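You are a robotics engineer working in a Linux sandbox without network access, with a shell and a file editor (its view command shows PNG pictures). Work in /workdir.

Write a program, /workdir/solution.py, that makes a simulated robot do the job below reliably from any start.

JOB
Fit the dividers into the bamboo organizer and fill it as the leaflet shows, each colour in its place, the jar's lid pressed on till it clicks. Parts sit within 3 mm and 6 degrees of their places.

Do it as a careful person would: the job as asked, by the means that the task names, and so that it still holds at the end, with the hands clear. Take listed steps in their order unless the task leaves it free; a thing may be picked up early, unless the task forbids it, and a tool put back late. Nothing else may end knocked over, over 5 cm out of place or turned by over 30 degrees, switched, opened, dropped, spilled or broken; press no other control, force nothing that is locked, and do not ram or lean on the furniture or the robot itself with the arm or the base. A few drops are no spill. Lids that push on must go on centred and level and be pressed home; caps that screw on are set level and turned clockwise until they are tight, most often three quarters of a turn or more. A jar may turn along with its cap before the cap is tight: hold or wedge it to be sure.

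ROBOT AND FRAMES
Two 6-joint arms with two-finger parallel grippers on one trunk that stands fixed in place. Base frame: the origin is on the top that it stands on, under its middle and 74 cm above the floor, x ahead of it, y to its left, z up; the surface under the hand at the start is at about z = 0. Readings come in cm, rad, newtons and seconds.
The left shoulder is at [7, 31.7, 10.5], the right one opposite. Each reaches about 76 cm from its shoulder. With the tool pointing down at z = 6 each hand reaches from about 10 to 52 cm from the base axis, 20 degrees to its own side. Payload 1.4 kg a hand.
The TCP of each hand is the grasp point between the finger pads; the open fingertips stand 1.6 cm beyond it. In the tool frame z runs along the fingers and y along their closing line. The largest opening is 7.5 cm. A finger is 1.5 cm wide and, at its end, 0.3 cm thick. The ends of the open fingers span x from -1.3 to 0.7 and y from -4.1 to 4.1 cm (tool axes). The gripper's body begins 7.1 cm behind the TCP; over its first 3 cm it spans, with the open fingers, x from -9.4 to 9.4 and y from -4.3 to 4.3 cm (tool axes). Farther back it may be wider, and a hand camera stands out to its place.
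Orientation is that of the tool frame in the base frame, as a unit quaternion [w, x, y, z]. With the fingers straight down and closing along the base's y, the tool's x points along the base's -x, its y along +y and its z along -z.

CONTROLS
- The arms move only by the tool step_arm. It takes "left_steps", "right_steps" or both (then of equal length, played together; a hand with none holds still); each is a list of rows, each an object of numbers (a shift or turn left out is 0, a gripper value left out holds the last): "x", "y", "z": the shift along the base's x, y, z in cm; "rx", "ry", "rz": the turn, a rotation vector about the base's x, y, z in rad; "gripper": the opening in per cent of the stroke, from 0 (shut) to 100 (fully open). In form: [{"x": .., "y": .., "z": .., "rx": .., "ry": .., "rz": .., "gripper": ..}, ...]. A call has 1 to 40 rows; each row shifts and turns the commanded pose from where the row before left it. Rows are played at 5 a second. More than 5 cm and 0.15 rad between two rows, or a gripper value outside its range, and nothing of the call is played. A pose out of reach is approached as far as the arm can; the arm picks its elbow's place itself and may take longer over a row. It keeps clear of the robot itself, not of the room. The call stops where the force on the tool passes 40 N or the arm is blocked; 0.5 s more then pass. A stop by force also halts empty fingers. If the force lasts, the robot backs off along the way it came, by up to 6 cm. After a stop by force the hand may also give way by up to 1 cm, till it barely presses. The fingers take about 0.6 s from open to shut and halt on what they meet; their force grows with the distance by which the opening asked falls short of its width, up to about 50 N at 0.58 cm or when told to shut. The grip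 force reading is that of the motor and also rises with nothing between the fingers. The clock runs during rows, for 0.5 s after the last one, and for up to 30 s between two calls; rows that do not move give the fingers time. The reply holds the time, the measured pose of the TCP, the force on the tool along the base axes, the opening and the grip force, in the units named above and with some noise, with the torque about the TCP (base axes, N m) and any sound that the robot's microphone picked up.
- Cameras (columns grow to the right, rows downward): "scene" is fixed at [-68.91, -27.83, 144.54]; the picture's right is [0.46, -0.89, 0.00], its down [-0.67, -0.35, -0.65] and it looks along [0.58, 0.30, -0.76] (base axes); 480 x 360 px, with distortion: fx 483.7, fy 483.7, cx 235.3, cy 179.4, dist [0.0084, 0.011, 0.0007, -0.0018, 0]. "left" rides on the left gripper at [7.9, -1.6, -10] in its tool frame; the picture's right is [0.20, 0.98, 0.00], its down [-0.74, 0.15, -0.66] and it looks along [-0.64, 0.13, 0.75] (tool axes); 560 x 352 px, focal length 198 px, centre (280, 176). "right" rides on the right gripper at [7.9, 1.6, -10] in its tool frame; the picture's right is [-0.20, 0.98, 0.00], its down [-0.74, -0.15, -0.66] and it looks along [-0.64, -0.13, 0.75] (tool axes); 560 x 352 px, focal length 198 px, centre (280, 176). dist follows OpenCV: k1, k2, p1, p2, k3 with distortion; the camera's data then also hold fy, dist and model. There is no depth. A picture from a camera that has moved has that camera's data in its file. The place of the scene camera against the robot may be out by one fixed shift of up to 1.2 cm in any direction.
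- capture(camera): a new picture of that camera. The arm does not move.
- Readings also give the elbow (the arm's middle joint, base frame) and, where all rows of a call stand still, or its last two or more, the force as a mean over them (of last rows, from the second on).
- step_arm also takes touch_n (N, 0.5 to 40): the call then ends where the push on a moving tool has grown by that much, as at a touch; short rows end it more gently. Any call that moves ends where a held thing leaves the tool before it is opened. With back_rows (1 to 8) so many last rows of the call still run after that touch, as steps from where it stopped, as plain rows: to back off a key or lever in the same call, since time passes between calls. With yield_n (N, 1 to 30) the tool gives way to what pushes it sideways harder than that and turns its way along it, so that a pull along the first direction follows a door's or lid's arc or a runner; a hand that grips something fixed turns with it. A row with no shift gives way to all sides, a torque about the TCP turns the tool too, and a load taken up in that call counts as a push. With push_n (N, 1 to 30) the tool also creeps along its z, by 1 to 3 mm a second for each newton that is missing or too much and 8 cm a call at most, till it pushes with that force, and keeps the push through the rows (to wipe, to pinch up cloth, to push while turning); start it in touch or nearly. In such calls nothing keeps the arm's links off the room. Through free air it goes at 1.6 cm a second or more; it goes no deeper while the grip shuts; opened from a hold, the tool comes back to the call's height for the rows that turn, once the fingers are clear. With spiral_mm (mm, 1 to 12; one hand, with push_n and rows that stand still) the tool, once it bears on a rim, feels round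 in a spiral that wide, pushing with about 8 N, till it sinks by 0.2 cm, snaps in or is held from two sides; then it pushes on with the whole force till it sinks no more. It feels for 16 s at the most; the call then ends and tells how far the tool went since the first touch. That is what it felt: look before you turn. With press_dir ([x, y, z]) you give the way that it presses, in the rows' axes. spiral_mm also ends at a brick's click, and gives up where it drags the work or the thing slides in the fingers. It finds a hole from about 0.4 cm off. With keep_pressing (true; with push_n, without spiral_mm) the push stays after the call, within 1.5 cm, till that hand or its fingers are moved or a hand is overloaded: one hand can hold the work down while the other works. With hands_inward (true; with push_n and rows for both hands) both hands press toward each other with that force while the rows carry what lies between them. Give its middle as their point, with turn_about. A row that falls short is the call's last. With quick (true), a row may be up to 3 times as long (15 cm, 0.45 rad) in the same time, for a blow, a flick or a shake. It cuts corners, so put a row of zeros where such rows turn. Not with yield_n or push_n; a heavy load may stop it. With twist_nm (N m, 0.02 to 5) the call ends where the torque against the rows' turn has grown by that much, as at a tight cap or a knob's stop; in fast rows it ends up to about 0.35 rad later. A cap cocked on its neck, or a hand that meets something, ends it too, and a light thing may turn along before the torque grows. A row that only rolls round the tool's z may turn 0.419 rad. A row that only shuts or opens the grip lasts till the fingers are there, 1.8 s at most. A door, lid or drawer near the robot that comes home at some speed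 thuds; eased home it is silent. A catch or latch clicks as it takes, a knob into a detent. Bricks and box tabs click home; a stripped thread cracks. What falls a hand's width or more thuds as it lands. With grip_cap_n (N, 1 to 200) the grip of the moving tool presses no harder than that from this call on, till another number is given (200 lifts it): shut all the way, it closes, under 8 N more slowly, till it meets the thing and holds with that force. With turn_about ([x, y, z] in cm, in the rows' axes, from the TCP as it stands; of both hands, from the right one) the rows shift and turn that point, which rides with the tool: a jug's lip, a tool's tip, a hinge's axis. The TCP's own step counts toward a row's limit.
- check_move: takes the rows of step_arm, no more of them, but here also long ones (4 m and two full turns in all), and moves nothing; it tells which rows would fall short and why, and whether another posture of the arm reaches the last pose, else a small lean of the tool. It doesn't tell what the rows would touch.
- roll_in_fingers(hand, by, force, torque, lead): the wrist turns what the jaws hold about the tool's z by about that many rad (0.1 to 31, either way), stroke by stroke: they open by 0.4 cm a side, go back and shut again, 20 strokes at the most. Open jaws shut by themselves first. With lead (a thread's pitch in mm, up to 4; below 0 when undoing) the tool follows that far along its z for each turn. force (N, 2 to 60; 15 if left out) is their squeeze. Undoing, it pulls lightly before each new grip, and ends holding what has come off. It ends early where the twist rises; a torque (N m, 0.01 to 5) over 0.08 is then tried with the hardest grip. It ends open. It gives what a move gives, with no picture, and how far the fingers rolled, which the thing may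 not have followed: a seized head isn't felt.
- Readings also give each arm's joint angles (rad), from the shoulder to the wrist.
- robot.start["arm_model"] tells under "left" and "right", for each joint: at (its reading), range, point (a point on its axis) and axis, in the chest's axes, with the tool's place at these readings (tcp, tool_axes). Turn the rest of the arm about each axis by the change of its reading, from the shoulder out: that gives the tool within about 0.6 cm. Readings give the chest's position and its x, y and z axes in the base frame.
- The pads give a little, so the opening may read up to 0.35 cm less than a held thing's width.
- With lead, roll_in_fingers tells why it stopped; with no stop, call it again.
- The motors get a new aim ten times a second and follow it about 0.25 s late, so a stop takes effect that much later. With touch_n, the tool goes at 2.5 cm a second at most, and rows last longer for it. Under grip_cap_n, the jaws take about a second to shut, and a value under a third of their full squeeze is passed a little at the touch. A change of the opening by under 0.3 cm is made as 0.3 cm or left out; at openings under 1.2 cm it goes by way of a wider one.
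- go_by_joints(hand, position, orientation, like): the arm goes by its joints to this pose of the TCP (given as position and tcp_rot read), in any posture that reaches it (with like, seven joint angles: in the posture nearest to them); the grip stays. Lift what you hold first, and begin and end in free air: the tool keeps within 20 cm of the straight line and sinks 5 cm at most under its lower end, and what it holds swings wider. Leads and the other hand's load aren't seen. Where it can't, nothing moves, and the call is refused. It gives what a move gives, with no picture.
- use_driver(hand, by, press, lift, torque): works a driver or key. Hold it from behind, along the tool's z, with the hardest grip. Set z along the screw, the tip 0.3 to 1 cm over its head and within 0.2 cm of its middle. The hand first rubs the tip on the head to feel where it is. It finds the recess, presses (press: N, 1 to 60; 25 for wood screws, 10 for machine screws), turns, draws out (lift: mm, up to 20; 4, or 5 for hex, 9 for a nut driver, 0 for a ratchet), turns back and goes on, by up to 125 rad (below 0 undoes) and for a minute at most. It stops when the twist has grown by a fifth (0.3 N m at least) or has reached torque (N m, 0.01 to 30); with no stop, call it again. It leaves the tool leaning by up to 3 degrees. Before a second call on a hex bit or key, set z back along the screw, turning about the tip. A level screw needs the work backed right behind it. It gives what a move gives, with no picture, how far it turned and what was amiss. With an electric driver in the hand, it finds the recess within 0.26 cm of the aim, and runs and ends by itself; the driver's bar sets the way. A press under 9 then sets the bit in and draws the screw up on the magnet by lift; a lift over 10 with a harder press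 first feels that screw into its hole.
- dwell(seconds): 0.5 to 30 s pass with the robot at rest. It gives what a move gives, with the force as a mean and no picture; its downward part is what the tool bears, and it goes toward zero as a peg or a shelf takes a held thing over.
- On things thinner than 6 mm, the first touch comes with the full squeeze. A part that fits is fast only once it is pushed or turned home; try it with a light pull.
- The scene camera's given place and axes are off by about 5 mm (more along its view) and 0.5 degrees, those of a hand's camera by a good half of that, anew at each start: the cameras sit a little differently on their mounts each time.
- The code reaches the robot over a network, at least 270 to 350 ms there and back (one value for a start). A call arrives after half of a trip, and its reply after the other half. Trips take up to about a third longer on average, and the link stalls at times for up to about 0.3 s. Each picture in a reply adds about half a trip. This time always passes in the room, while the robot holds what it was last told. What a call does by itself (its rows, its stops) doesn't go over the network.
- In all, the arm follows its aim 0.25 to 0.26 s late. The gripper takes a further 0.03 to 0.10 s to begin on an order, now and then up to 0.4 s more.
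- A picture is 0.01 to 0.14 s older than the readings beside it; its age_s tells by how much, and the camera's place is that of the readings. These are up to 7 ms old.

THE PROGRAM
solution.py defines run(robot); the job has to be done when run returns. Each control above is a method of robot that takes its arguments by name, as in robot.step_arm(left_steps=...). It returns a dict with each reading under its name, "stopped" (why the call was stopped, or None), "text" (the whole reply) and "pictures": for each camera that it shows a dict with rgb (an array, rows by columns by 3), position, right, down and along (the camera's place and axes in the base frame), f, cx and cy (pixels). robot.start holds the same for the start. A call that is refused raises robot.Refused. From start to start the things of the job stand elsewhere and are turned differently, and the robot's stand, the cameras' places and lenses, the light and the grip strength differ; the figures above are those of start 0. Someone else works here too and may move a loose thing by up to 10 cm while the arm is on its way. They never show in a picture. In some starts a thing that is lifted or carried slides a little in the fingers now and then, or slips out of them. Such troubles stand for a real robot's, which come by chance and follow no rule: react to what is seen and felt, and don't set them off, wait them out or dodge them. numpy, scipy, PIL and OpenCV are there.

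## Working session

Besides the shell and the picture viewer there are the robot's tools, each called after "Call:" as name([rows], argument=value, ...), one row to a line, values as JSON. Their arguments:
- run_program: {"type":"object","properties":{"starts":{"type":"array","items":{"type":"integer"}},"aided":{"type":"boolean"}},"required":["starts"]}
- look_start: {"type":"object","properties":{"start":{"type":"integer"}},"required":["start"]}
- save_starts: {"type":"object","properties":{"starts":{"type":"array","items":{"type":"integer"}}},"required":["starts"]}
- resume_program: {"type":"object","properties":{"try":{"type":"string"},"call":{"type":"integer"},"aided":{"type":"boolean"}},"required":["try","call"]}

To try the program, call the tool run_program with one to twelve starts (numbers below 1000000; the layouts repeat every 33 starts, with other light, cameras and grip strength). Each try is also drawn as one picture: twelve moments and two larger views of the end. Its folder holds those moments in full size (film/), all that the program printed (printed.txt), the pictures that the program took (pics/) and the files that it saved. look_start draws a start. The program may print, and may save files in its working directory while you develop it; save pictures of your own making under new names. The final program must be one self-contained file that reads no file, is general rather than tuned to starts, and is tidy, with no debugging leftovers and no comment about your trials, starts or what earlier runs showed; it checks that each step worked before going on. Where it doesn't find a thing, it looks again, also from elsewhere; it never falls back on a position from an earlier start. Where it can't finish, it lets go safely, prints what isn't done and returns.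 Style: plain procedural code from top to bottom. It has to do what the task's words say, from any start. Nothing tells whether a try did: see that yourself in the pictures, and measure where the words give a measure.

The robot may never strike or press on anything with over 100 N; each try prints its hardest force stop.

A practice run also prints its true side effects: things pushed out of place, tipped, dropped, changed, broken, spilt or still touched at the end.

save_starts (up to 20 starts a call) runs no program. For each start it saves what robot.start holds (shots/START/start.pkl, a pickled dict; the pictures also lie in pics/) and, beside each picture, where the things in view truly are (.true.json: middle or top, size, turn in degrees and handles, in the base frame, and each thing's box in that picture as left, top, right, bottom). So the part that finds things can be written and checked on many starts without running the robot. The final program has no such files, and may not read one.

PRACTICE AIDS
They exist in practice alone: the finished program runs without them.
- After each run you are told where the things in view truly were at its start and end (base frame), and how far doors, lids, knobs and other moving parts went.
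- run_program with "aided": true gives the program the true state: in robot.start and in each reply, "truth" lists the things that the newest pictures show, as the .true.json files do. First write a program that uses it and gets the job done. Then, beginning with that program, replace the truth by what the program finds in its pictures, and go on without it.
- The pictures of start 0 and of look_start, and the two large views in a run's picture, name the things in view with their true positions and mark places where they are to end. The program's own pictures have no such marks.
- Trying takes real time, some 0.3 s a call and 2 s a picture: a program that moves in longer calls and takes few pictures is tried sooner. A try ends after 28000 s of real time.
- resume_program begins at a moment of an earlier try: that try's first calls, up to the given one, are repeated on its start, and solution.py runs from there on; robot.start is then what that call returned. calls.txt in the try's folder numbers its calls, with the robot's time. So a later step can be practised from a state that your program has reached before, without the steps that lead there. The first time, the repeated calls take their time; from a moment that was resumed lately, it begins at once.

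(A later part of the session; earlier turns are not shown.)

```bash
cd /workdir; ls; wc -l src/*.py
```

```text
__pycache__
build.py
main.py
pics
runs
shots
solution.py
src
start0
tools
v
   175 src/a_math.py
   159 src/b_shapes.py
   159 src/c_filter.py
   259 src/d_vision.py
   328 src/e_seeing.py
   140 src/f_ways.py
   140 src/g_moves.py
   183 src/h_grips.py
   243 src/i_put.py
   220 src/j_drag.py
   287 src/k_fallen.py
    53 src/y_survey.py
   182 src/z_run.py
  2528 total
```

```bash
cd /workdir; cat src/j_drag.py; cat src/h_grips.py
```

```text
# ---------------------------------------------------------------- sliding the organizer and the rack

def about_base(radius, azimuth, turn):
    """Poses on the table around the arm's base. At turn 0 their x points at the base."""
    return pose(*ARM_BASE, yaw=azimuth) @ pose(radius, yaw=np.pi + turn)


def polar(T):
    """The radius, azimuth and turn that about_base takes for this pose."""
    out = T[:2, 3] - ARM_BASE
    azimuth = np.arctan2(out[1], out[0])
    return norm(out), azimuth, wrap(yaw_of(T) - azimuth - np.pi)


def outline_of(name):
    """Points round a thing and what rides with it, a little over the table."""
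    corners = corners_of(riding_with(name))[:, :2]
    hull = corners[ConvexHull(corners).vertices]
    points = np.vstack([np.linspace(a, b, int(norm(b - a) / 1.5) + 1, endpoint=False)
                        for a, b in zip(hull, np.roll(hull, 1, 0))])
    return np.c_[points, np.full(len(points), 1.35)]


def room_on_table(name, places, names):
    """The gap that a thing keeps to these others at each pose, or -1 where the table may end."""
    balls = np.pad(outline_of(name), ((0, 0), (0, 1)))
    gaps = np.full(len(places), -1.0)
    supported = inland(places[:, :3, 3]) > -1
    gaps[supported] = clearance(places[supported], balls, names, 1.0)
    return gaps


def known_table():
    """The edges of the part of the table that is known, since things stand on it."""
    feet = [carry(place_of(name), SHAPES[name].corners) for name in S.known + ['trunk', 'arm base']]
    return ConvexHull(np.vstack(feet)[:, :2]).equations


def inland(points):
    """How far points lie inside the known part of the table."""
    return -(points[..., :2] @ S.table[:, :2].T + S.table[:, 2]).max(-1)


def wall_grips():
    """Grips on the organizer's four walls, with their costs."""
    side, along, turn, tilt = combinations(range(4), [-0.7, -0.35, 0, 0.35, 0.7], [0, np.pi], TILTS[1::2])
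    out, half = np.where(side % 2, 10.5, 7.7), np.where(side % 2, 7.2, 10)
    grips = pose(yaw=side * np.pi / 2) @ grip_at(along * half, out, RIM - 1.4, turn, tilt)
    return grips, 3 * abs(along) + 2 * tilt


def clamp_grips():
    """Grips that clamp two neighbouring dividers, and with them the rack, with their costs."""
    left = riding_with('rack')[1:]
    pairs = np.array([(SLOTS[a] + 1.7, min(SHAPES[a].half[0], SHAPES[b].half[0]))
                      for a in left for b in left if 3 < SLOTS[b] - SLOTS[a] < 4]).reshape(-1, 2)
    pair, along, turn, tilt, roll = combinations(np.arange(len(pairs)), [-0.8, -0.4, 0, 0.4, 0.8, 0.95], [0, np.pi],
                                                 np.array([10, 25, 36, 44, 50, 56]) * DEG, [-0.15, 0, 0.15])
    x, y = along * pairs[pair, 1] * np.cos(turn - np.pi), pairs[pair, 0]
    costs = 0.3 * np.hypot(x, y) + 3 * tilt + 40 * abs(roll) + 4 * (along > 0.9)
    return grip_at(x, y, 3.2 + 0.7 * tilt, turn, tilt, roll), costs


def effort_for(name, places, rise, costs, names=()):
    """The least cost of gripping a part at each of these places, if its grips cost this much."""
    usable = np.flatnonzero(np.isfinite(costs))
    usable = usable[::1 + len(usable) // 50]
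    tools = places[:, None, None] @ PARTS[name].grips[usable, ::1 if name == 'stand' else 3]
    efforts = effort(tools, rise)
    if names:
        efforts = crowding(tools[..., None, :, :], efforts, HAND_BALLS + [0, 0, 0, 0.4], names)
    return (efforts.min(2) + costs[usable]).min(1, initial=25)


def cost_of_filling(places):
    """How badly each pose of the organizer suits the arm for filling it."""
    radius, azimuth, turn = polar(place_of('rack'))
    rack, total = about_base(min(radius, 56), azimuth, np.pi * (abs(turn) > 2)), 0
    for name in DIVIDERS[::2] + ['stand', 'red polish', 'jar']:
        costs = PARTS[name].costs
        if name in DIVIDERS:
            costs = costs + effort(rack @ S.frames[name].local @ PARTS[name].grips[:, 0], 2.5)
        total += 6 * effort_for(name, places @ PARTS[name].place, 5.5, costs)
    return total


def cost_of_emptying(places):
    """How badly each pose of the rack suits the arm for taking out the dividers."""
    costs = []
    for name in riding_with('rack')[1:]:
        # The hand can only take a divider from the end of the rack that faces the arm.
        facing = PARTS[name].grips[:, 0, 0, 0] * (np.cos(polar(place_of('rack'))[2]) + 0.4) > 0
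        costs.append(effort_for(name, places @ S.frames[name].local, 2.5,
                                np.where(facing, PARTS[name].costs, np.inf)))
    return 20 * (np.max(costs, 0) - 1.6).clip(0)


def outside_organizer(places, points):
    """How far each set of points stays outside the organizer at each of its poses."""
    local = carry(inverse(places), points.reshape(-1, 3))[..., :2]
    return (abs(local) - SHAPES['organizer'].half[:2]).max(-1).reshape(len(places), len(points), -1).min(-1)


def cost_to_rack(places):
    """What it costs to serve the rack with the organizer at each of these poses."""
    rack = place_of('rack')
    radius, aside, turn = combinations([46, 50, 53, 56, 59], np.arange(-16, 17, 4) * DEG, [-0.35, 0, 0.35])
    goals = about_base(radius, polar(rack)[1] + aside, turn)
    others = [name for name in obstacles('rack') if name not in riding_with('organizer')]
    goals = np.array([rack, *goals[room_on_table('rack', goals, others) > 0.6]])
    costs = cost_of_emptying(goals) + apart(rack, goals) + 8 * (np.arange(len(goals)) > 0)
    overlap = (1.2 - outside_organizer(places, carry(goals, outline_of('rack')[::3]))).clip(0)
    total = (costs + 15 * overlap).min(1)
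    grips, grip_costs = clamp_grips()
    grip_costs = grip_costs + cost_of_grips(rack @ grips, 0.3, wide_for(3.7), others)
    if costs[0] > 30 and np.isfinite(grip_costs).any():
        # The hand camera has to pass beside the organizer while the rack is drawn in.
        cameras = carry(rack @ grips[np.isfinite(grip_costs)], HAND_BALLS[10:11, :3])
        lanes = cameras + np.linspace(0, 9, 4)[:, None] * unit(np.r_[ARM_BASE - rack[:2, 3], 0])
        overlap = (3.2 - outside_organizer(places, lanes)).clip(0) * (cameras[:, 0, 2] < RIM + 3)
        total += (grip_costs[np.isfinite(grip_costs)] + 15 * overlap).min(1)
    return total


def way_on_table(name, cost_by_turn, cost_by_place=None):
    """Poses along a free way on which a thing slides to where it costs least, and the gain.

    The first cost is the same all round the arm's base, and the second may depend on the place.
    """
    radius, azimuth, turn = polar(place_of(name))
    steps = np.array([np.arange(-18, 9), np.arange(-26, 27), np.arange(-20, 21)], object)
    size = [len(step) for step in steps]
    cells = np.array(combinations(*steps)).T
    states = [radius, azimuth, turn] + cells * [1.25, 1.25 / max(radius, 45), 0.1]
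    places, start = about_base(*states.T), np.flatnonzero(~cells.any(1))[0]
    gaps = room_on_table(name, places, obstacles(name))
    free = (gaps > min(0.25, gaps[start] - 0.2)) & (states[:, 0] > 24) & (gaps != -1)
    free[start] = True
    weights = 1 + 12 * np.exp(-gaps / 0.3)
    ends, lengths = [], []
    for move in np.array(combinations(*[[-1, 0, 1]] * 3)).T[:13]:
        a = np.flatnonzero(free & ((cells + move >= cells[0]) & (cells + move <= cells[-1])).all(1))
        b = a + move @ [size[1] * size[2], size[2], 1]
        ends.append(np.array([a, b])[:, free[b]])
        lengths.append(norm(move) * (weights[a] + weights[b])[free[b]] / 2)
    graph = csr_matrix((np.hstack(lengths), np.hstack(ends)), shape=(len(cells),) * 2)
    total, before = dijkstra(graph, directed=False, indices=start, return_predecessors=True)
    by_turn = cost_by_turn(places.reshape(*size, 4, 4)[:, 26].reshape(-1, 4, 4))
    total += np.broadcast_to(by_turn.reshape(size[0], 1, -1), size).ravel() + weights
    some = np.r_[start, np.argsort(total)[:min(np.isfinite(total).sum(), 9000):3]]
    total = total[some] + (cost_by_place(places[some]) if cost_by_place else 0)
    way = [some[total.argmin()]]
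    while way[-1] != start:
        way.append(before[way[-1]])
    way = np.repeat(states[way[::-1]], 2, 0)
    for _ in range(4):
        way[1:-1] = (way[:-2] + 2 * way[1:-1] + way[2:]) / 4
    return about_base(*way.T), total[0] - total.min()


def best_handle(name, way, grips, costs, width):
    """The grip that takes a thing farthest along a way, and the part of the way that it covers."""
    costs = costs + cost_of_grips(way[0] @ grips, 0.3, wide_for(width), obstacles())
    grips, costs = grips[np.isfinite(costs)], costs[np.isfinite(costs)]

    def free(tools):
        return np.isfinite(strain(tools)) & (clearance(tools, hand_balls(loose_for(width)), obstacles(name)) > 0.5)

    reached, going = np.zeros(len(grips), int), np.arange(len(grips))
    for k in range(1, len(way), 2):
        going = going[free(way[k] @ grips[going])]
        # The hand can stop only where it has room to draw back.
        reached[going[free(way[k] @ grips[going] @ BACK)]] = k
    if not reached.any():
        raise Trouble(f'there is no grip for sliding the {name}')
    best = np.argmax(reached + 15 * (reached == len(way) - 1) - costs - 1e3 * (reached == 0))
    TRACE('handle', name, (reached[best], len(way) - 1, costs[best]), grips[best])
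    return grips[best], way[:reached[best] + 1]


def drag(name, *costs_of):
    """Slide the organizer by a wall, or the rack by two dividers, to where it costs least."""
    (grips, costs), width, force = (wall_grips(), 1.0, 30) if name == 'organizer' else (clamp_grips(), 3.7, 8)
    for _ in range(6):
        way, gain = way_on_table(name, *costs_of)
        TRACE('way', name, gain, way)
        if gain < 8:
            return
        grip, way = best_handle(name, way, grips, costs, width)
        close_on(name, grip, width, wide_for(width), force, 0.3)
        attach(name, 'hand')
        held, first = relative('hand', name), to_twist(inverse(way[0]) @ place_of(name))
        fading = np.linspace(1, 0, len(way))
        try:
            play([reading_for(raised(place @ from_twist(share * first) @ held, 0.15))
                  for place, share in zip(way, fading)] + [reading_for(way[-1] @ held)])
        finally:
            place = place_of(name)
            set_frame(name, None, pose(*place[:2, 3], 0, yaw_of(place)), EXACT)
            loosen_on_table(name, 0.7, 0.08)
            let_go()
        look()


def arrange():
    """Slide the organizer and the rack to where the arm can work at both."""
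    drag('organizer', cost_of_filling, cost_to_rack)
    drag('rack', cost_of_emptying)


def make_way_for(name):
    """Slide the organizer to where this part, as it can be taken, can also be put in."""
    item = PARTS[name]
    seat = inverse(place_of('organizer')) @ seat_of(name)
    costs = cost_of_usual_grips(name).min(1)
    around_it = obstacles('organizer')
    drag('organizer', lambda places: 3 * effort_for(name, places @ seat, item.entry + 1.5, costs),
         lambda places: 3 * effort_for(name, places @ seat, item.entry + 1.5, costs, around_it))


# ---------------------------------------------------------------- grips

BACK, FAR_BACK = pose(z=-3.6), pose(z=-7.0)
TILTS = np.array([-12, 0, 8, 16, 24, 32, 40]) * DEG
INWARD_TILTS = np.array([-36, -24]) * DEG


def grip_at(x, y, z, heading, tilt, roll=0.0):
    """The tool's pose with the middle of its pads at this point."""
    return tool_pose(x, y, z, heading, tilt) @ pose(roll=roll) @ inverse(PADS)


def part(name, home, place, entry, width, depth):
    """Where a part belongs, how high it has to be to go in, and how it can be gripped.

    The grips are given in its frame. Those in one row differ by turns that leave it the same.
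    """
    half = SHAPES[name].half
    if name in DIVIDERS:
        spots, turns, headings, tilts = 0.6 * np.arange(-int(half[0]), int(half[0]) + 1), [0], [0, np.pi], TILTS
    elif name == 'stand':
        spots, turns, headings, tilts = [-1.7, 0, 1.7], [0, np.pi], [0], TILTS
    else:
        spots, turns, headings, tilts = [0], np.arange(24) * 15 * DEG, [0], np.r_[INWARD_TILTS, TILTS]
    x, heading, tilt = combinations(spots, headings, tilts)
    grips = grip_at(x, 0, 2 * half[2] - depth + 0.72 * np.cos(tilt) + 0.6 * abs(np.sin(tilt)), heading, tilt)
    return SimpleNamespace(home=home, place=place, entry=entry, width=width, turns=pose(yaw=turns),
                           grips=pose(yaw=turns) @ grips[:, None],
                           costs=0.9 * abs(x) + np.square((tilt - 12 * DEG) / (20 * DEG)))


PARTS = {name: part(name, *data) for name, data in {
    'first long divider': ('organizer', pose(0, -3.0, FLOOR), 4.1, 0.4, 1.7),
    'second long divider': ('organizer', pose(0, 1.4, FLOOR), 4.1, 0.4, 1.7),
    'first cross divider': ('organizer', pose(-5.8, 0, FLOOR, np.pi / 2), 4.1, 0.4, 1.7),
    'second cross divider': ('organizer', pose(-1.4, 0, FLOOR, np.pi / 2), 4.1, 0.4, 1.7),
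    'short divider': ('organizer', pose(4.4, 2.4, FLOOR, np.pi / 2), 4.1, 0.4, 1.7),
    'red polish': ('organizer', pose(-8.0, -5.2, FLOOR), 4.1, 1.7, 2.8),
    'teal polish': ('organizer', pose(-3.6, -5.2, FLOOR), 4.1, 1.7, 2.8),
    'yellow polish': ('organizer', pose(-8.0, -0.8, FLOOR), 4.1, 1.7, 2.8),
    'blue polish': ('organizer', pose(-3.6, -0.8, FLOOR), 4.1, 1.7, 2.8),
    'stand': ('organizer', pose(4.4, -5.2, FLOOR), 4.1, 3.6, 1.0),
    'pink lipstick': ('stand', pose(-HOLE_PITCH, 0, HOLE_FLOOR), 2.6, 1.98, 2.6),
    'orange lipstick': ('stand', pose(0, 0, HOLE_FLOOR), 2.6, 1.98, 2.6),
    'purple lipstick': ('stand', pose(HOLE_PITCH, 0, HOLE_FLOOR), 2.6, 1.98, 2.6),
    'jar': ('organizer', pose(7.3, 4.4, FLOOR), 4.1, 5.0, 2.4),
    'lid': ('jar', pose(0, 0, 6.2), 0.8, 5.2, 1.05),
}.items()}


def seat_of(name):
    return place_of(PARTS[name].home) @ PARTS[name].place


def wide_for(width):
    return min(width + 1.8, STROKE)


def narrow_for(width):
    return width + 1.2


def loose_for(width):
    return max(width + 0.8, 1.3)


def effort(tools, rise):
    """The strain of reaching these poses and of those that much higher."""
    return np.maximum(strain(tools), strain(raised(tools, rise)))


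def ways_to_and_from(tools, rise):
    """The poses on the way to these tool poses from behind, and on the way up from them."""
    return np.stack([tools @ BACK, tools @ pose(z=-1.5), tools, raised(tools, rise / 2), raised(tools, rise)], -3)


def cost_of_grips(tools, rise, opening, names):
    costs = np.maximum(effort(tools, rise), strain(tools @ BACK))
    return crowding(ways_to_and_from(tools, rise), costs, hand_balls(opening), names)


def cost_of_taking(name, grips, opening):
    tools = place_of(name) @ grips
    costs = cost_of_grips(tools, lift_for(name), opening, obstacles())
    usable = np.isfinite(costs)
    if usable.any():
        costs[usable] += 2 * (FAR - clearance(raised(tools[usable], -0.3), hand_balls(opening), ['body zone']))
    return costs


def cost_of_usual_grips(name):
    return cost_of_taking(name, PARTS[name].grips, wide_for(PARTS[name].width)) + PARTS[name].costs[:, None]


def cheapest_grip(name, grips, costs):
    """The row and column of the cheapest grip on a part that the robot allows. Grips tried before cost more."""
    tools = place_of(name) @ grips
    costs = costs + sum(5 * (apart(tool, tools) < 2.5) for tool in S.tried)
    for _ in range(30):
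        if not np.isfinite(costs.min()):
            break
        best = np.unravel_index(costs.argmin(), costs.shape)
        if clear_of_body(ways_to_and_from(tools[best], lift_for(name))):
            TRACE('grip', name, costs.min(), grips[best])
            S.tried.append(tools[best])
            return best
        costs[apart(tools[best], tools) < 3.5] = np.inf
    raise NoGrip(f'there is no grip for the {name}')


def choose_grip(name):
    """The grip that suits both where the part is and where it belongs."""
    item = PARTS[name]
    to_put = cost_of_grips(seat_of(name) @ item.grips, item.entry + 1.2, loose_for(item.width), obstacles(name))
    return item.grips[cheapest_grip(name, item.grips, cost_of_usual_grips(name) + to_put.min(1)[:, None])]


def lowest_point(name):
    return carry(place_of(name), SHAPES[name].corners)[:, 2].min()


def over_organizer(name):
    middle = carry(relative(name, 'organizer'), SHAPES[name].middle)[0]
    return (abs(middle) < SHAPES['organizer'].half)[:2].all()


def lift_for(name):
    """How far a part is lifted straight up: out of the rack, a cell or a hole."""
    clear = RIM + (2.3 if name in LIPSTICKS else 1.0)
    return max(2.2, clear - lowest_point(name) if over_organizer(name) else 0)


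def close_on(name, grip, width, opening, force, rise):
    """Go to a thing, guided by the camera, and close the fingers on it."""
    set_opening(opening)
    far = place_of(name) @ grip @ FAR_BACK
    if np.isfinite(strain(far)) and clearance(far[None], hand_balls(S.opening), obstacles())[0] > 1:
        travel(far)
        look(name)
        if name in S.lost:
            raise Trouble(f'the {name} is not where it was')
    expected = place_of(name) @ grip
    travel(expected @ BACK)
    for _ in range(2):
        if name not in look(name).seen or apart(expected, place_of(name) @ grip) > 3:
            raise Trouble(f'the {name} is not where it was')
        settle(place_of(name) @ grip @ BACK, 0.15)
    ways = ways_to_and_from(place_of(name) @ grip, rise)
    if joints_reaching(ways)[1].min() < 0.01 or clearance(ways, hand_balls(S.opening), obstacles()).min() < 0:
        raise Trouble(f'the grip on the {name} does not suit any more')
    slide(place_of(name) @ grip, 0.7)
    look(name)
    settle(place_of(name) @ grip, 0.12)
    send([{'gripper': 0.0}] + [{}] * 4, grip_cap_n=force)
    TRACE('closed', name, S.opening, S.reply['left_gripper_force'])
    if not width - 0.9 < S.opening < width + 0.5 or S.opening < 0.08:
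        set_opening(opening)
        slide(place_of('hand') @ BACK)
        raise Trouble(f'the fingers missed the {name}')
    S.held, S.width = name, width


def grasp(name, grip, lift, width=None):
    """Close the fingers on a part and lift it. For an odd grip, which has its own width, they open less."""
    opening = narrow_for(width) if width else wide_for(PARTS[name].width)
    close_on(name, grip, width or PARTS[name].width, opening, 200 if name in DIVIDERS else 30, lift)
    S.taken_from, S.grip = place_of(name), grip
    # The pads centre and square the part. It keeps only its offset in their plane.
    offset = to_twist(relative(name, 'hand') @ grip) * [1, 0, 1, 0, 1, 0]
    set_frame(name, 'hand', from_twist(offset) @ inverse(grip), EXACT)
    loosen(name, [0.12, 0.01, 0.08, 0.004, 0.02, 0.003], relative('hand', name))
    slide(raised(place_of('hand'), lift), 0.5)
    look()


def let_go():
    """Open the fingers a little and draw them back from what they held."""
    name, S.held = S.held, None
    attach(name, None)
    send([{'gripper': 100 * loose_for(S.width) / STROKE}] + [{}] * 2)
    slide(place_of('hand') @ BACK, 0.6)
```

```bash
cd /workdir; cat src/e_seeing.py src/f_ways.py
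```

```text
# ---------------------------------------------------------------- finding and following things

LOOSE_THINGS = ['organizer', 'rack', 'stand', 'jar', 'lid', *POLISHES, *LIPSTICKS]
WOOD = {COLOUR_NAMES.index(colour) for colour in ('bamboo', 'pale', 'brown')}


def colour_of_table(pictures):
    """The commonest colour near the arm's base, where the pictures show mostly table."""
    pixels = np.vstack([picture['rgb'][:130:4, ::4].reshape(-1, 3) for picture in pictures]) + 6.0
    colour = np.median(pixels, 0)
    for tolerance in (0.3, 0.15, 0.08, 0.05):
        red, green, blue = np.log(pixels / colour).T
        alike = (np.maximum(abs(red - green), abs(blue - green)) < tolerance) & (abs(green) < 0.5)
        colour = np.median(pixels[alike], 0)
    return colour - 6


def recall(view):
    """Put the estimated hand where it was when the picture was taken."""
    note_reading(view.reading)
    view.clear = clear_of_hand(view, FINGERS)


def corners_of(names):
    """The corners of these things, in the first one's frame."""
    return np.vstack([carry(relative(name, names[0]), SHAPES[name].corners) for name in names])


def paint_outline(canvas, pixels, value):
    cv2.fillConvexPoly(canvas, cv2.convexHull(np.int32(pixels.clip(-3e3, 3e3) * 16)), value, shift=4)


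def unexplained(view, names):
    """The part of the picture that neither the hand nor these things cover."""
    free = np.uint8(view.clear)
    for name in names:
        paint_outline(free, project(view, carry(relative(name, 'camera'), SHAPES[name].corners)), 0)
    return cv2.erode(free, np.ones((3, 3)))


def blobs_of(view, names, explained):
    """The largest patches with the colours of these things that no other thing explains."""
    colours = {colour for name in names for colour in SHAPES[name].colours if colour > BLACK}
    colours |= WOOD if colours & WOOD else set()
    free = unexplained(view, [other for other in explained if colours & set(SHAPES[other].colours)
                              or other == 'leaflet' and colours & WOOD])
    mask = free * (view.likely[list(colours)].sum(0) > 0.5 * view.likely.sum(0) + 0.3)
    mask = cv2.morphologyEx(cv2.morphologyEx(mask, cv2.MORPH_OPEN, np.ones((3, 3))),
                            cv2.MORPH_CLOSE, np.ones((3, 3)))
    _, labels, stats, _ = cv2.connectedComponentsWithStats(mask)
    largest = [k + 1 for k in np.argsort(-stats[1:, cv2.CC_STAT_AREA])[:4]
               if stats[k + 1, cv2.CC_STAT_AREA] > 50]
    return [cv2.findNonZero(np.uint8(labels == k))[:, 0].astype(float) for k in largest], free


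def best_draw(score, seeds, spread, stages):
    """Search at random for the values with the highest score, in ever narrower stages."""
    random = np.random.default_rng(0)
    for width, count in stages:
        steps = random.normal(size=(count, len(spread))) * spread * width
        draws = np.vstack([seeds, np.resize(seeds, steps.shape) + steps])
        scores = score(draws)
        seeds = draws[np.argsort(-scores)[:count // 25]]
    return seeds[0], scores.max()


def match_blob(view, blob, free, corners):
    """The pose on the table whose outline best covers the blob, and how well it does."""
    scale = min(1.0, 50 / np.ptp(blob, axis=0).max())
    free = cv2.resize(free, None, fx=scale, fy=scale, interpolation=cv2.INTER_NEAREST)
    patch = np.zeros_like(free)
    paint_outline(patch, blob * scale, 1)
    patch &= free
    corners = corners[ConvexHull(corners).vertices]
    eye, ray = place_of('camera')[:3, 3], rays_through(view, blob.mean(0))
    middle = eye + ray * (corners[:, 2].mean() - eye[2]) / min(ray[2], -0.05)
    size = norm(corners[:, :2]).max()
    doubt = np.sqrt(uncertainty('camera')[3:, 3:].trace()) * norm(middle - eye) / 2

    def overlap(pixels):
        canvas = np.zeros_like(free)
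        paint_outline(canvas, pixels * scale, 1)
        return cv2.countNonZero(canvas & patch) / cv2.countNonZero(canvas & free | patch)

    def score(draws):
        outlines = project(view, carry(inverse(place_of('camera')) @ pose(*draws.T), corners))
        return np.array([overlap(pixels) for pixels in outlines]) - 0.01 * np.square(draws[:, 2] / doubt)

    best, match = best_draw(score, [[*middle[:2], 0, 0]], [size + 1, size + 1, doubt, 3],
                            [(0.4, 400), (0.2, 200), (0.08, 150), (0.03, 80)])
    return pose(*best * [1, 1, 0, 1]), match


def match_tops(view, name):
    """Poses on the table where the picture, redrawn from above, shows this white thing's top."""
    model, cell = SHAPES[name], 0.25
    top = 2 * model.half[2]
    grid = np.dstack(np.meshgrid(np.arange(-15, 70, cell), np.arange(-35, 65, cell), top))
    pixels = project(view, carry(inverse(place_of('camera')), grid))
    whiteness = view.features[..., 2] - 2 * abs(view.features[..., :2]).sum(-1)
    plan = sample(whiteness.clip(-0.8, 0.8) * view.clear, pixels)
    plan += np.random.default_rng(0).normal(0, 0.05, plan.shape).astype(np.float32)
    size = int(model.half.max() / cell) + 5
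    patch = np.dstack(np.meshgrid(*[np.arange(-size, size + 1) * cell] * 2, top - 0.05))
    matches = []
    for yaw in np.arange(0, 180, 10 if name == 'stand' else 180) * DEG:
        points = carry(pose(yaw=-yaw), patch)
        heights = np.einsum('yxk,pfk->yxpf', points, model.planes[..., :3]) + model.planes[..., 3]
        gap = heights.max(-1).min(-1)
        counts = (abs(points[..., :2]) < model.half[:2]).all(-1) if name == 'stand' else gap < 0.9
        match = cv2.matchTemplate(plan, np.float32(gap < 0), cv2.TM_CCOEFF_NORMED, mask=np.uint8(counts))
        for _ in range(3):
            _, score, _, (column, row) = cv2.minMaxLoc(match)
            matches.append((pose(*grid[row + size, column + size, :2], 0, yaw), score))
            cv2.circle(match, (column, row), size, 0, -1)
    return [match for match in matches if match[1] > 0.62]


def find_leaflet(views):
    """Find the leaflet as the sheet that covers most of the printed cream paper in the pictures."""
    across, up = combinations(np.linspace(-20.5, 20.5, 16), np.linspace(0.02, 0.98, 13))
    points = np.c_[14 * up, across, 26.5 * up]
    S.known = [name for name in S.known if name != 'leaflet']
    others = np.vstack([carry(place_of(name), SHAPES[name].middle + SHAPES[name].half * [(1, 1, 0), (1, -1, 0),
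                                                                                         (-1, 1, 0), (-1, -1, 0)])
                        for name in S.known])
    cameras, votes = [], []
    for view in views:
        recall(view)
        cameras.append(inverse(place_of('camera')))
        redness, blueness, brightness = cv2.split(view.features)
        free, overexposed = unexplained(view, S.known), view.rgb[..., 0] > 248
        paper = np.minimum((redness - 0.015) / 0.03 + 9 * overexposed, brightness / 0.15).clip(-0.7, 1)
        paper = cv2.morphologyEx(np.float32(paper), cv2.MORPH_CLOSE, np.ones((9, 9)))
        near_print = cv2.dilate(np.uint8(free * (redness - blueness > 0.3)), np.ones((81, 81)))
        votes.append(cv2.blur(np.minimum(paper, near_print) * free, (9, 9)))

    def score(draws, nearest=22):
        places, total = pose(*draws[:, :2].T, 0, draws[:, 2]), 0
        for view, camera, vote in zip(views, cameras, votes):
            poses = camera @ places
            seen = carry(poses, points)
            facing = (poses[:, :3, 3] * (poses[:, :3, :3] @ [0.88, 0, -0.47])).sum(-1).clip(0)
            total += facing * (sample(vote, project(view, seen)) / seen[..., 2].clip(nearest) ** 3).sum(1)
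        inside = ([7, 21] - abs(carry(inverse(places), others)[..., :2] - [7, 0])).min(-1).max(-1)
        return total * np.exp(-0.1 * inside.clip(0))

    starts = about_base(*combinations(np.arange(25, 90, 5), np.arange(-80, 41, 6) * DEG, np.arange(-1.2, 1.3, 0.3)))
    best, match = best_draw(score, np.c_[starts[:, :2, 3], yaw_of(starts) + np.pi], [4, 4, 0.2],
                            [(0.5, 2000), (0.7, 2000), (0.35, 800)])
    if match > 0.02:
        # Close views get their full weight only now, since any pale patch near the camera would outvote the sheet.
        best = best_draw(lambda draws: score(draws, 12), [best], [4, 4, 0.2], [(1, 1500), (0.5, 800), (0.15, 400)])[0]
        set_frame('leaflet', None, pose(*best[:2], 0, best[2]), EXACT)
        S.known.append('leaflet')
    TRACE('leaflet', best, match, None)


def find(view, name, bar=0.0):
    """Look anywhere on the table for a fit of a thing, with its riders, over the bar. Tells if there is one."""
    names = riding_with(name) if name in S.known or name != 'rack' else ['rack', *DIVIDERS]
    others = [other for other in S.known if other not in names]
    missed = bar or name in S.lost or name not in S.known
    if name in ('stand', 'lid'):
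        matches = match_tops(view, name) if missed else []
    else:
        blobs, free = blobs_of(view, names, others if missed else S.known)
        corners = corners_of(names)[48 if name in LIPSTICKS else 0:]
        matches = [match_blob(view, blob, free, corners) for blob in blobs]
        matches = [match for match in matches if match[1] > 0.65]
    core = SHAPES[name].middle + SHAPES[name].half * np.vstack([np.eye(3), -np.eye(3)]) * 0.6
    matches = [(place, score) for place, score in matches if norm(place[:2, 3] - ARM_BASE) < 90 and
               clearance(place[None], np.c_[core, np.zeros(6)], others + ROBOT_PARTS, 0)[0] > 0]
    frame = S.frames[name]
    before = frame.parent, frame.local, S.covariance.copy()
    places = [place for place, _ in sorted(matches, key=lambda match: -match[1])[:3]]
    if name == 'rack' and name not in S.known:
        places += [place @ pose(yaw=np.pi) for place in places]
    elif name in ('organizer', 'rack') and name in S.known:
        places = [place @ pose(yaw=np.pi * ((inverse(place) @ frame.local)[0, 0] < 0)) for place in places]
    fits = []
    for place in places:
        set_frame(name, None, place, EXACT)
        loosen_on_table(name, 0.8, 0.1)
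        result = fit(view, names)
        TRACE(name, 0, result, place)
        boxy = name in ('stand', 'rack') or name == 'organizer' and name in S.known
        if agrees(result, 0.75) and result.quality > bar and (
                not boxy or result.creases > 0.6 and result.length > 8 * SHAPES[name].half.sum()):
            fits.append((result, place))
    if not fits:
        frame.parent, frame.local, S.covariance = before
        return False
    result, place = max(fits, key=lambda pair: pair[0].quality)
    set_frame(name, None, place, EXACT)
    loosen_on_table(name, 20, 1)
    update(name, 'camera', 0.1 * result.information, result.twist)
    S.known += [other for other in names if other not in S.known]
    S.lost.discard(name)
    TRACE('found', name, before[1], None)
    return True


def turn_organizer_right(views, margin=1.0):
    """Tell the organizer's ends apart by which way round its grooves fit the pictures. Tells if it was wrong."""
    frame, found = S.frames['organizer'], []
    for _ in range(2):
        found.append(0)
        for view in views:
            recall(view)
            result = fit(view, ['organizer'])
            found[-1] += result.creases * result.length if result else 0
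        frame.local = frame.local @ pose(yaw=np.pi)
    TRACE('flip', found, None, None)
    wrong = found[1] > margin * found[0]
    if wrong:
        set_frame('organizer', None, frame.local @ pose(yaw=np.pi), [0.2, 0.2, 0.005, 5e-4, 5e-4, 0.01])
    return wrong


def turn_lid_right(view):
    """Tell from close by which side up the lid lies. On its hollow side the rim is brighter than the inside."""
    place, angles = place_of('lid'), np.arange(36) * 10 * DEG
    rings = np.array([2.42, 2.05])[:, None, None] * np.c_[np.cos(angles), np.sin(angles), 0 * angles]
    pixels = project(view, carry(relative('lid', 'camera'), rings + [0, 0, 1.4 * (place[2, 2] > 0)]))
    rim, inside = sample(view.features, pixels)[..., 2]
    close = norm(relative('lid', 'camera')[:3, 3]) < 23 and sample(view.clear, pixels).mean() > 0.9
    if close and place[2, 2] * np.sign(np.median(rim - inside) - 0.18) > 0.95:
        set_frame('lid', None, place @ pose(z=1.4, roll=np.pi), np.repeat([0.2, 0.01], 3))


def TRACE(*a):
    pass


def agrees(result, share=0.6):
    return result is not None and result.length >= 40 and result.share > share


def allow_for_moving(name):
    """Allow for a thing having slid in the fingers, in its slot or on the table."""
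    if name == S.held:
        loosen(name, [0.4, 0.02, 0.4, 0.004, 0.07, 0.004], relative('hand', name) @ PADS)
    elif name in DIVIDERS and S.frames[name].parent:
        loosen(name, [0.5, 0.07, 0.5, 0.08 if S.frames[name].parent == 'rack' else 0.01, 0.06, 0.005])
    else:
        loosen_on_table(name, 0.7, 0.08)


def colour_cover(view, name, twist):
    """How many more pixels show a thing's own colour than not, where it would lie after this twist."""
    frame, local = S.frames[name], S.frames[name].local
    frame.local = local @ from_twist(twist)
    outline = np.zeros(view.clear.shape, np.uint8)
    paint_outline(outline, project(view, carry(relative(name, 'camera'), SHAPES[name].corners)), 1)
    rows, columns = 2 * np.array(np.nonzero((outline * view.clear)[::2, ::2]))
    colours = cast(rays_through(view, np.c_[columns, rows]), [name])[1]
    frame.local, likely = local, view.likely[:, rows, columns]
    votes = 2 * likely[colours, np.arange(len(rows))] / (likely.sum(0) + 0.3) - 1
    return 4 * votes[colours > BLACK].sum()


def fit_if_moved(view, name, result):
    """A clearly better fit that allows for a thing having moved, or else the given one."""
    frame = S.frames[name]
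    local, covariance = frame.local, S.covariance
    best, bar = (result, local, covariance), max(result.score + 2.4 if result else 0, 2.5)
    cover = colour_cover(view, name, EXACT) if name == S.held and name not in DIVIDERS else None
    for swing in np.arange(-48, 49, 8) * DEG if name == S.held and not agrees(result, 0.7) else [0]:
        frame.local, S.covariance = PADS @ pose(pitch=swing) @ inverse(PADS) @ local, covariance.copy()
        allow_for_moving(name)
        wider = fit(view, riding_with(name))
        if agrees(wider, 0.65) and wider.score > bar and (
                cover is None or colour_cover(view, name, wider.twist) >= cover):
            if wider.surprise > 12 and name != S.held:
                loosen_on_table(name, 5, 0.5)
            best, bar = (wider, frame.local, S.covariance), wider.score
    result, frame.local, S.covariance = best
    return result


def follow(view, name):
    """Update a thing from the picture. If its place is seen to be empty, it counts as lost."""
    result = fit(view, riding_with(name))
    if name == S.held or agrees(result, -1) and (result.share < 0.75 or result.surprise > 20):
        result = fit_if_moved(view, name, result)
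    # A box that has slid along its walls still fits in part.
    doubtful = name in ('organizer', 'rack') and result and result.length > 150 and result.quality < 1.5
    if doubtful and find(view, name, result.quality + 0.15):
        result = fit(view, riding_with(name))
    TRACE('follow', name, result, None)
    if agrees(result):
        update(name, 'camera', result.information, result.twist)
        view.seen.add(name)
        S.lost.discard(name)
    elif result and result.share < 0.4 and result.length > 70:
        S.lost.add(name)


def observe(view, closely=(), sought=LOOSE_THINGS):
    """Take in a picture: the camera's pose, the things that show, and those that moved."""
    recall(view)
    view.seen = set()
    resting = [name for name in S.known if name not in {*S.lost, *riding_with('hand'), 'leaflet'}]
    result = fit(view, resting) if resting else None
    if agrees(result, 0.7) and result.surprise < 70:
        update(resting[0], 'camera', 0.1 * result.information, result.twist)
    for name in S.known:
        if S.frames[name].parent in (None, 'hand') and name != 'leaflet' or name in closely:
            follow(view, name)
    if 'lid' in view.seen.intersection(closely) and S.frames['lid'].parent is None:
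        turn_lid_right(view)
    for name in sought:
        may_have_moved = name in POLISHES + LIPSTICKS + ['jar'] and S.frames[name].parent is None
        missed = name not in S.known or name in S.lost and name != S.held
        if name not in S.fallen and (missed or may_have_moved and name not in view.seen) and find(view, name):
            follow(view, name)


def fit_fingers(view):
    """Learn from the outline of the empty fingers how the camera sits on the hand."""
    view.clear = clear_of_hand(view, [])
    result = fit(view, FINGERS)
    if agrees(result, 0.7):
        update(FINGERS[0], 'camera', 0.3 * result.information, result.twist)
    TRACE('fingers', 0, result, S.frames['camera'].local)


# ---------------------------------------------------------------- clearance and free ways

FAR = 2.0
HAND_BALLS = np.array([(x, y, z, 2.4) for x in (-7, -1.6) for y in (-2.6, 2.6) for z in (-9.3, -13)] +
                      [(-4.3, 0, -10, 3), (4, -1, -11, 2), (8.7, -1.7, -11, 2.1),
                       (-4.4, 0, -17, 5), (-4.4, 0, -23, 5), (-8.6, -2.9, -6.8, 1.5), (-8.6, 2.9, -6.8, 1.5)])


def skin_of(name, frame):
    """Points on a thing and on what rides with it, as balls without radius in this frame."""
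    points = np.vstack([carry(relative(part, frame), SHAPES[part].skin) for part in riding_with(name)])
    return np.c_[points, np.zeros(len(points))]


def hand_balls(opening):
    """Balls that cover the hand at this opening, in the tool's frame."""
    points = np.vstack([np.vstack([SHAPES[finger].corners, SHAPES[finger].skin]) + [0, side * opening / 2, 0]
                        for finger, side in zip(FINGERS, (-1, 1))])
    return np.vstack([HAND_BALLS, np.c_[points, np.zeros(len(points))]])


def moving_balls():
    """Balls that cover the hand as it is now, and what it holds."""
    return np.vstack([hand_balls(S.opening), skin_of(S.held, 'hand')]) if S.held else hand_balls(S.opening)


def obstacles(leaving_out=None):
    left_out = riding_with(leaving_out) if leaving_out else []
    return [name for name in S.known + ROBOT_PARTS if name not in left_out]


def clearance(tools, balls, names, caution=1.5):
    """The least gap between balls that ride with each pose and the table or these things."""
    if len(tools) * len(balls) > 300000:
        return np.hstack([clearance(some, balls, names, caution) for some in np.array_split(tools, 2)])
    points = carry(tools, balls[:, :3])
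    radii = np.broadcast_to(balls[:, 3], points.shape[:-1])
    gaps = np.minimum(points[..., 2] - radii, FAR)
    low, high = (points - radii[..., None]).min(1), (points + radii[..., None]).max(1)
    for name in names:
        model, T = SHAPES[name], place_of(name)
        margin = caution if name == 'leaflet' else 0
        middle, half = carry(T, model.middle)[0], abs(T[:3, :3]) @ model.half + FAR + margin
        close = np.flatnonzero(((low < middle + half) & (high > middle - half)).all(-1))
        local = (points[close] - T[:3, 3]) @ T[:3, :3]
        outside = norm(np.maximum(abs(local - model.middle) - model.half, 0))
        rows, columns = np.nonzero(outside - radii[close] < FAR + margin)
        heights = local[rows, columns] @ model.planes[..., :3].transpose(0, 2, 1) + model.planes[:, None, :, 3]
        gap = np.maximum(heights.max(-1).min(0), np.where(outside > 0, outside, -np.inf)[rows, columns])
        at = close[rows], columns
        gaps[at] = np.minimum(gaps[at], gap - radii[at] - margin)
    return gaps.min(1)


def joints_reaching(tools):
    """Joint readings that bring the true tool to these poses, and their room to the limits."""
    joints = joints_for(inverse(place_of('base')) @ tools @ inverse(S.frames['hand'].local))
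    return joints - S.joint_error, np.minimum(room_of(joints), room_of(joints - S.joint_error))


def true_tools(joints):
    return place_of('base') @ links_of(joints + S.joint_error)[-1] @ S.frames['hand'].local


def strain(tools):
    """A cost for poses near the limits of the arm. It is infinite beyond them."""
    room = joints_reaching(tools)[1]
    return np.where(room > 0.05, 6 * np.exp(-room.clip(0) / 0.08), np.inf)


def crowding(tools, costs, balls, names):
    """The costs with a share added for small gaps. Each cost has its poses in the last axis."""
    costs, usable = costs.copy(), np.isfinite(costs)
    if usable.any():
        gaps = clearance(tools[usable].reshape(-1, 4, 4), balls, names).reshape(usable.sum(), -1).min(1)
        costs[usable] += np.where(gaps > 0.12, 6 * np.exp(-gaps.clip(0) / 0.3), np.inf)
    return costs


def shortest_way(states, weights, free):
    """The shortest free way over the states from the first to the second one, or None."""
    gaps = norm((states[:, None] - states) * weights)
    by_way_of = np.full(gaps.shape, np.inf)
    by_way_of[0, 0], ways = 0, {}
    for _ in range(2500):
        a, b = np.unravel_index((by_way_of + 1.3 * gaps[1]).argmin(), gaps.shape)
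        cost, by_way_of[a, b] = by_way_of[a, b], np.inf
        if not np.isfinite(cost):
            break
        if a == b or free(np.linspace(states[a], states[b], int(gaps[a, b] / 1.2) + 2)):
            ways[b] = ways.get(a, []) + [states[b]]
            if b == 1:
                return np.array(ways[b])
            by_way_of[b] = cost + gaps[b] + 2
            by_way_of[:, list(ways)] = np.inf
    return None


def way_to(goal, detour):
    """Joint readings on a free way for the hand, and what it holds, to this pose, or None.

    Near its ends the way may be as tight as they are. A detour gets away from the robot sooner,
    but may pass closer to things and lean the held part farther.
    """
    target, room = joints_reaching(goal)
    if room < 0.01:
        raise NoWay('a pose is out of reach')
    ends = np.array([place_of('hand'), goal])
    balls, groups = moving_balls(), (obstacles(S.held), ['body zone'])
    end_gaps = [clearance(ends, balls, names) for names in groups]
    margins = ((0.25, 1.1), (0.25, 1.5)) if detour else ((0.3, 1.5), (0.08, 1.5))
    upright = relative(S.held, 'hand')[:3, 2] if S.held else np.zeros(3)
    lowest = (ends[:, 2, :3] @ upright).min() - (0.15 if detour else 0.02)

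    def clear(tools):
        fine, distances = tools[:, 2, :3] @ upright > lowest, np.array([apart(end, tools) for end in ends])
        for names, gaps, (growth, most) in zip(groups, end_gaps, margins):
            needed = (gaps[:, None] - 0.1 + growth * distances).min(0)
            fine &= clearance(tools, balls, names) > np.minimum(needed, most)
        return fine

    states = np.array([S.joints, target])
    if clear(true_tools(np.linspace(*states, int(apart(*ends) / 1.2) + 3))).all() and not detour:
        return states
    blend = S.random.uniform(-0.6, 1.6, (900, 1)).clip(0, 1)
    joints = S.joints + blend * (target - S.joints)
    up, out, aside, swing = S.random.uniform([0, -9, -0.12, -0.1], [11, 3, 0.12, 0.45], (900, 4)).T
    tools, radial = true_tools(joints), pose(yaw=-joints[:, 0])
    places = tools[:, :3, 3] + (radial @ pose(out, 30 * aside, up))[:, :3, 3]
    tools = radial @ pose(pitch=-swing) @ inverse(radial) @ tools
    tools[:, :3, 3] = places
    steps = np.array([1.5, 3, 5])[:, None]
    tools = np.vstack([*ends @ pose(z=-steps), *raised(ends, steps), tools])
    joints, room = joints_reaching(tools)
    reached = room > np.where(np.arange(len(tools)) < 12, 0.01, 0.08)
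    joints, tools = joints[reached], tools[reached]
    states = np.vstack([states, joints[clear(tools)][:200]])
    return shortest_way(states, [35, 30, 22, 20, 18, 12], lambda line: clear(true_tools(line)).all())
```

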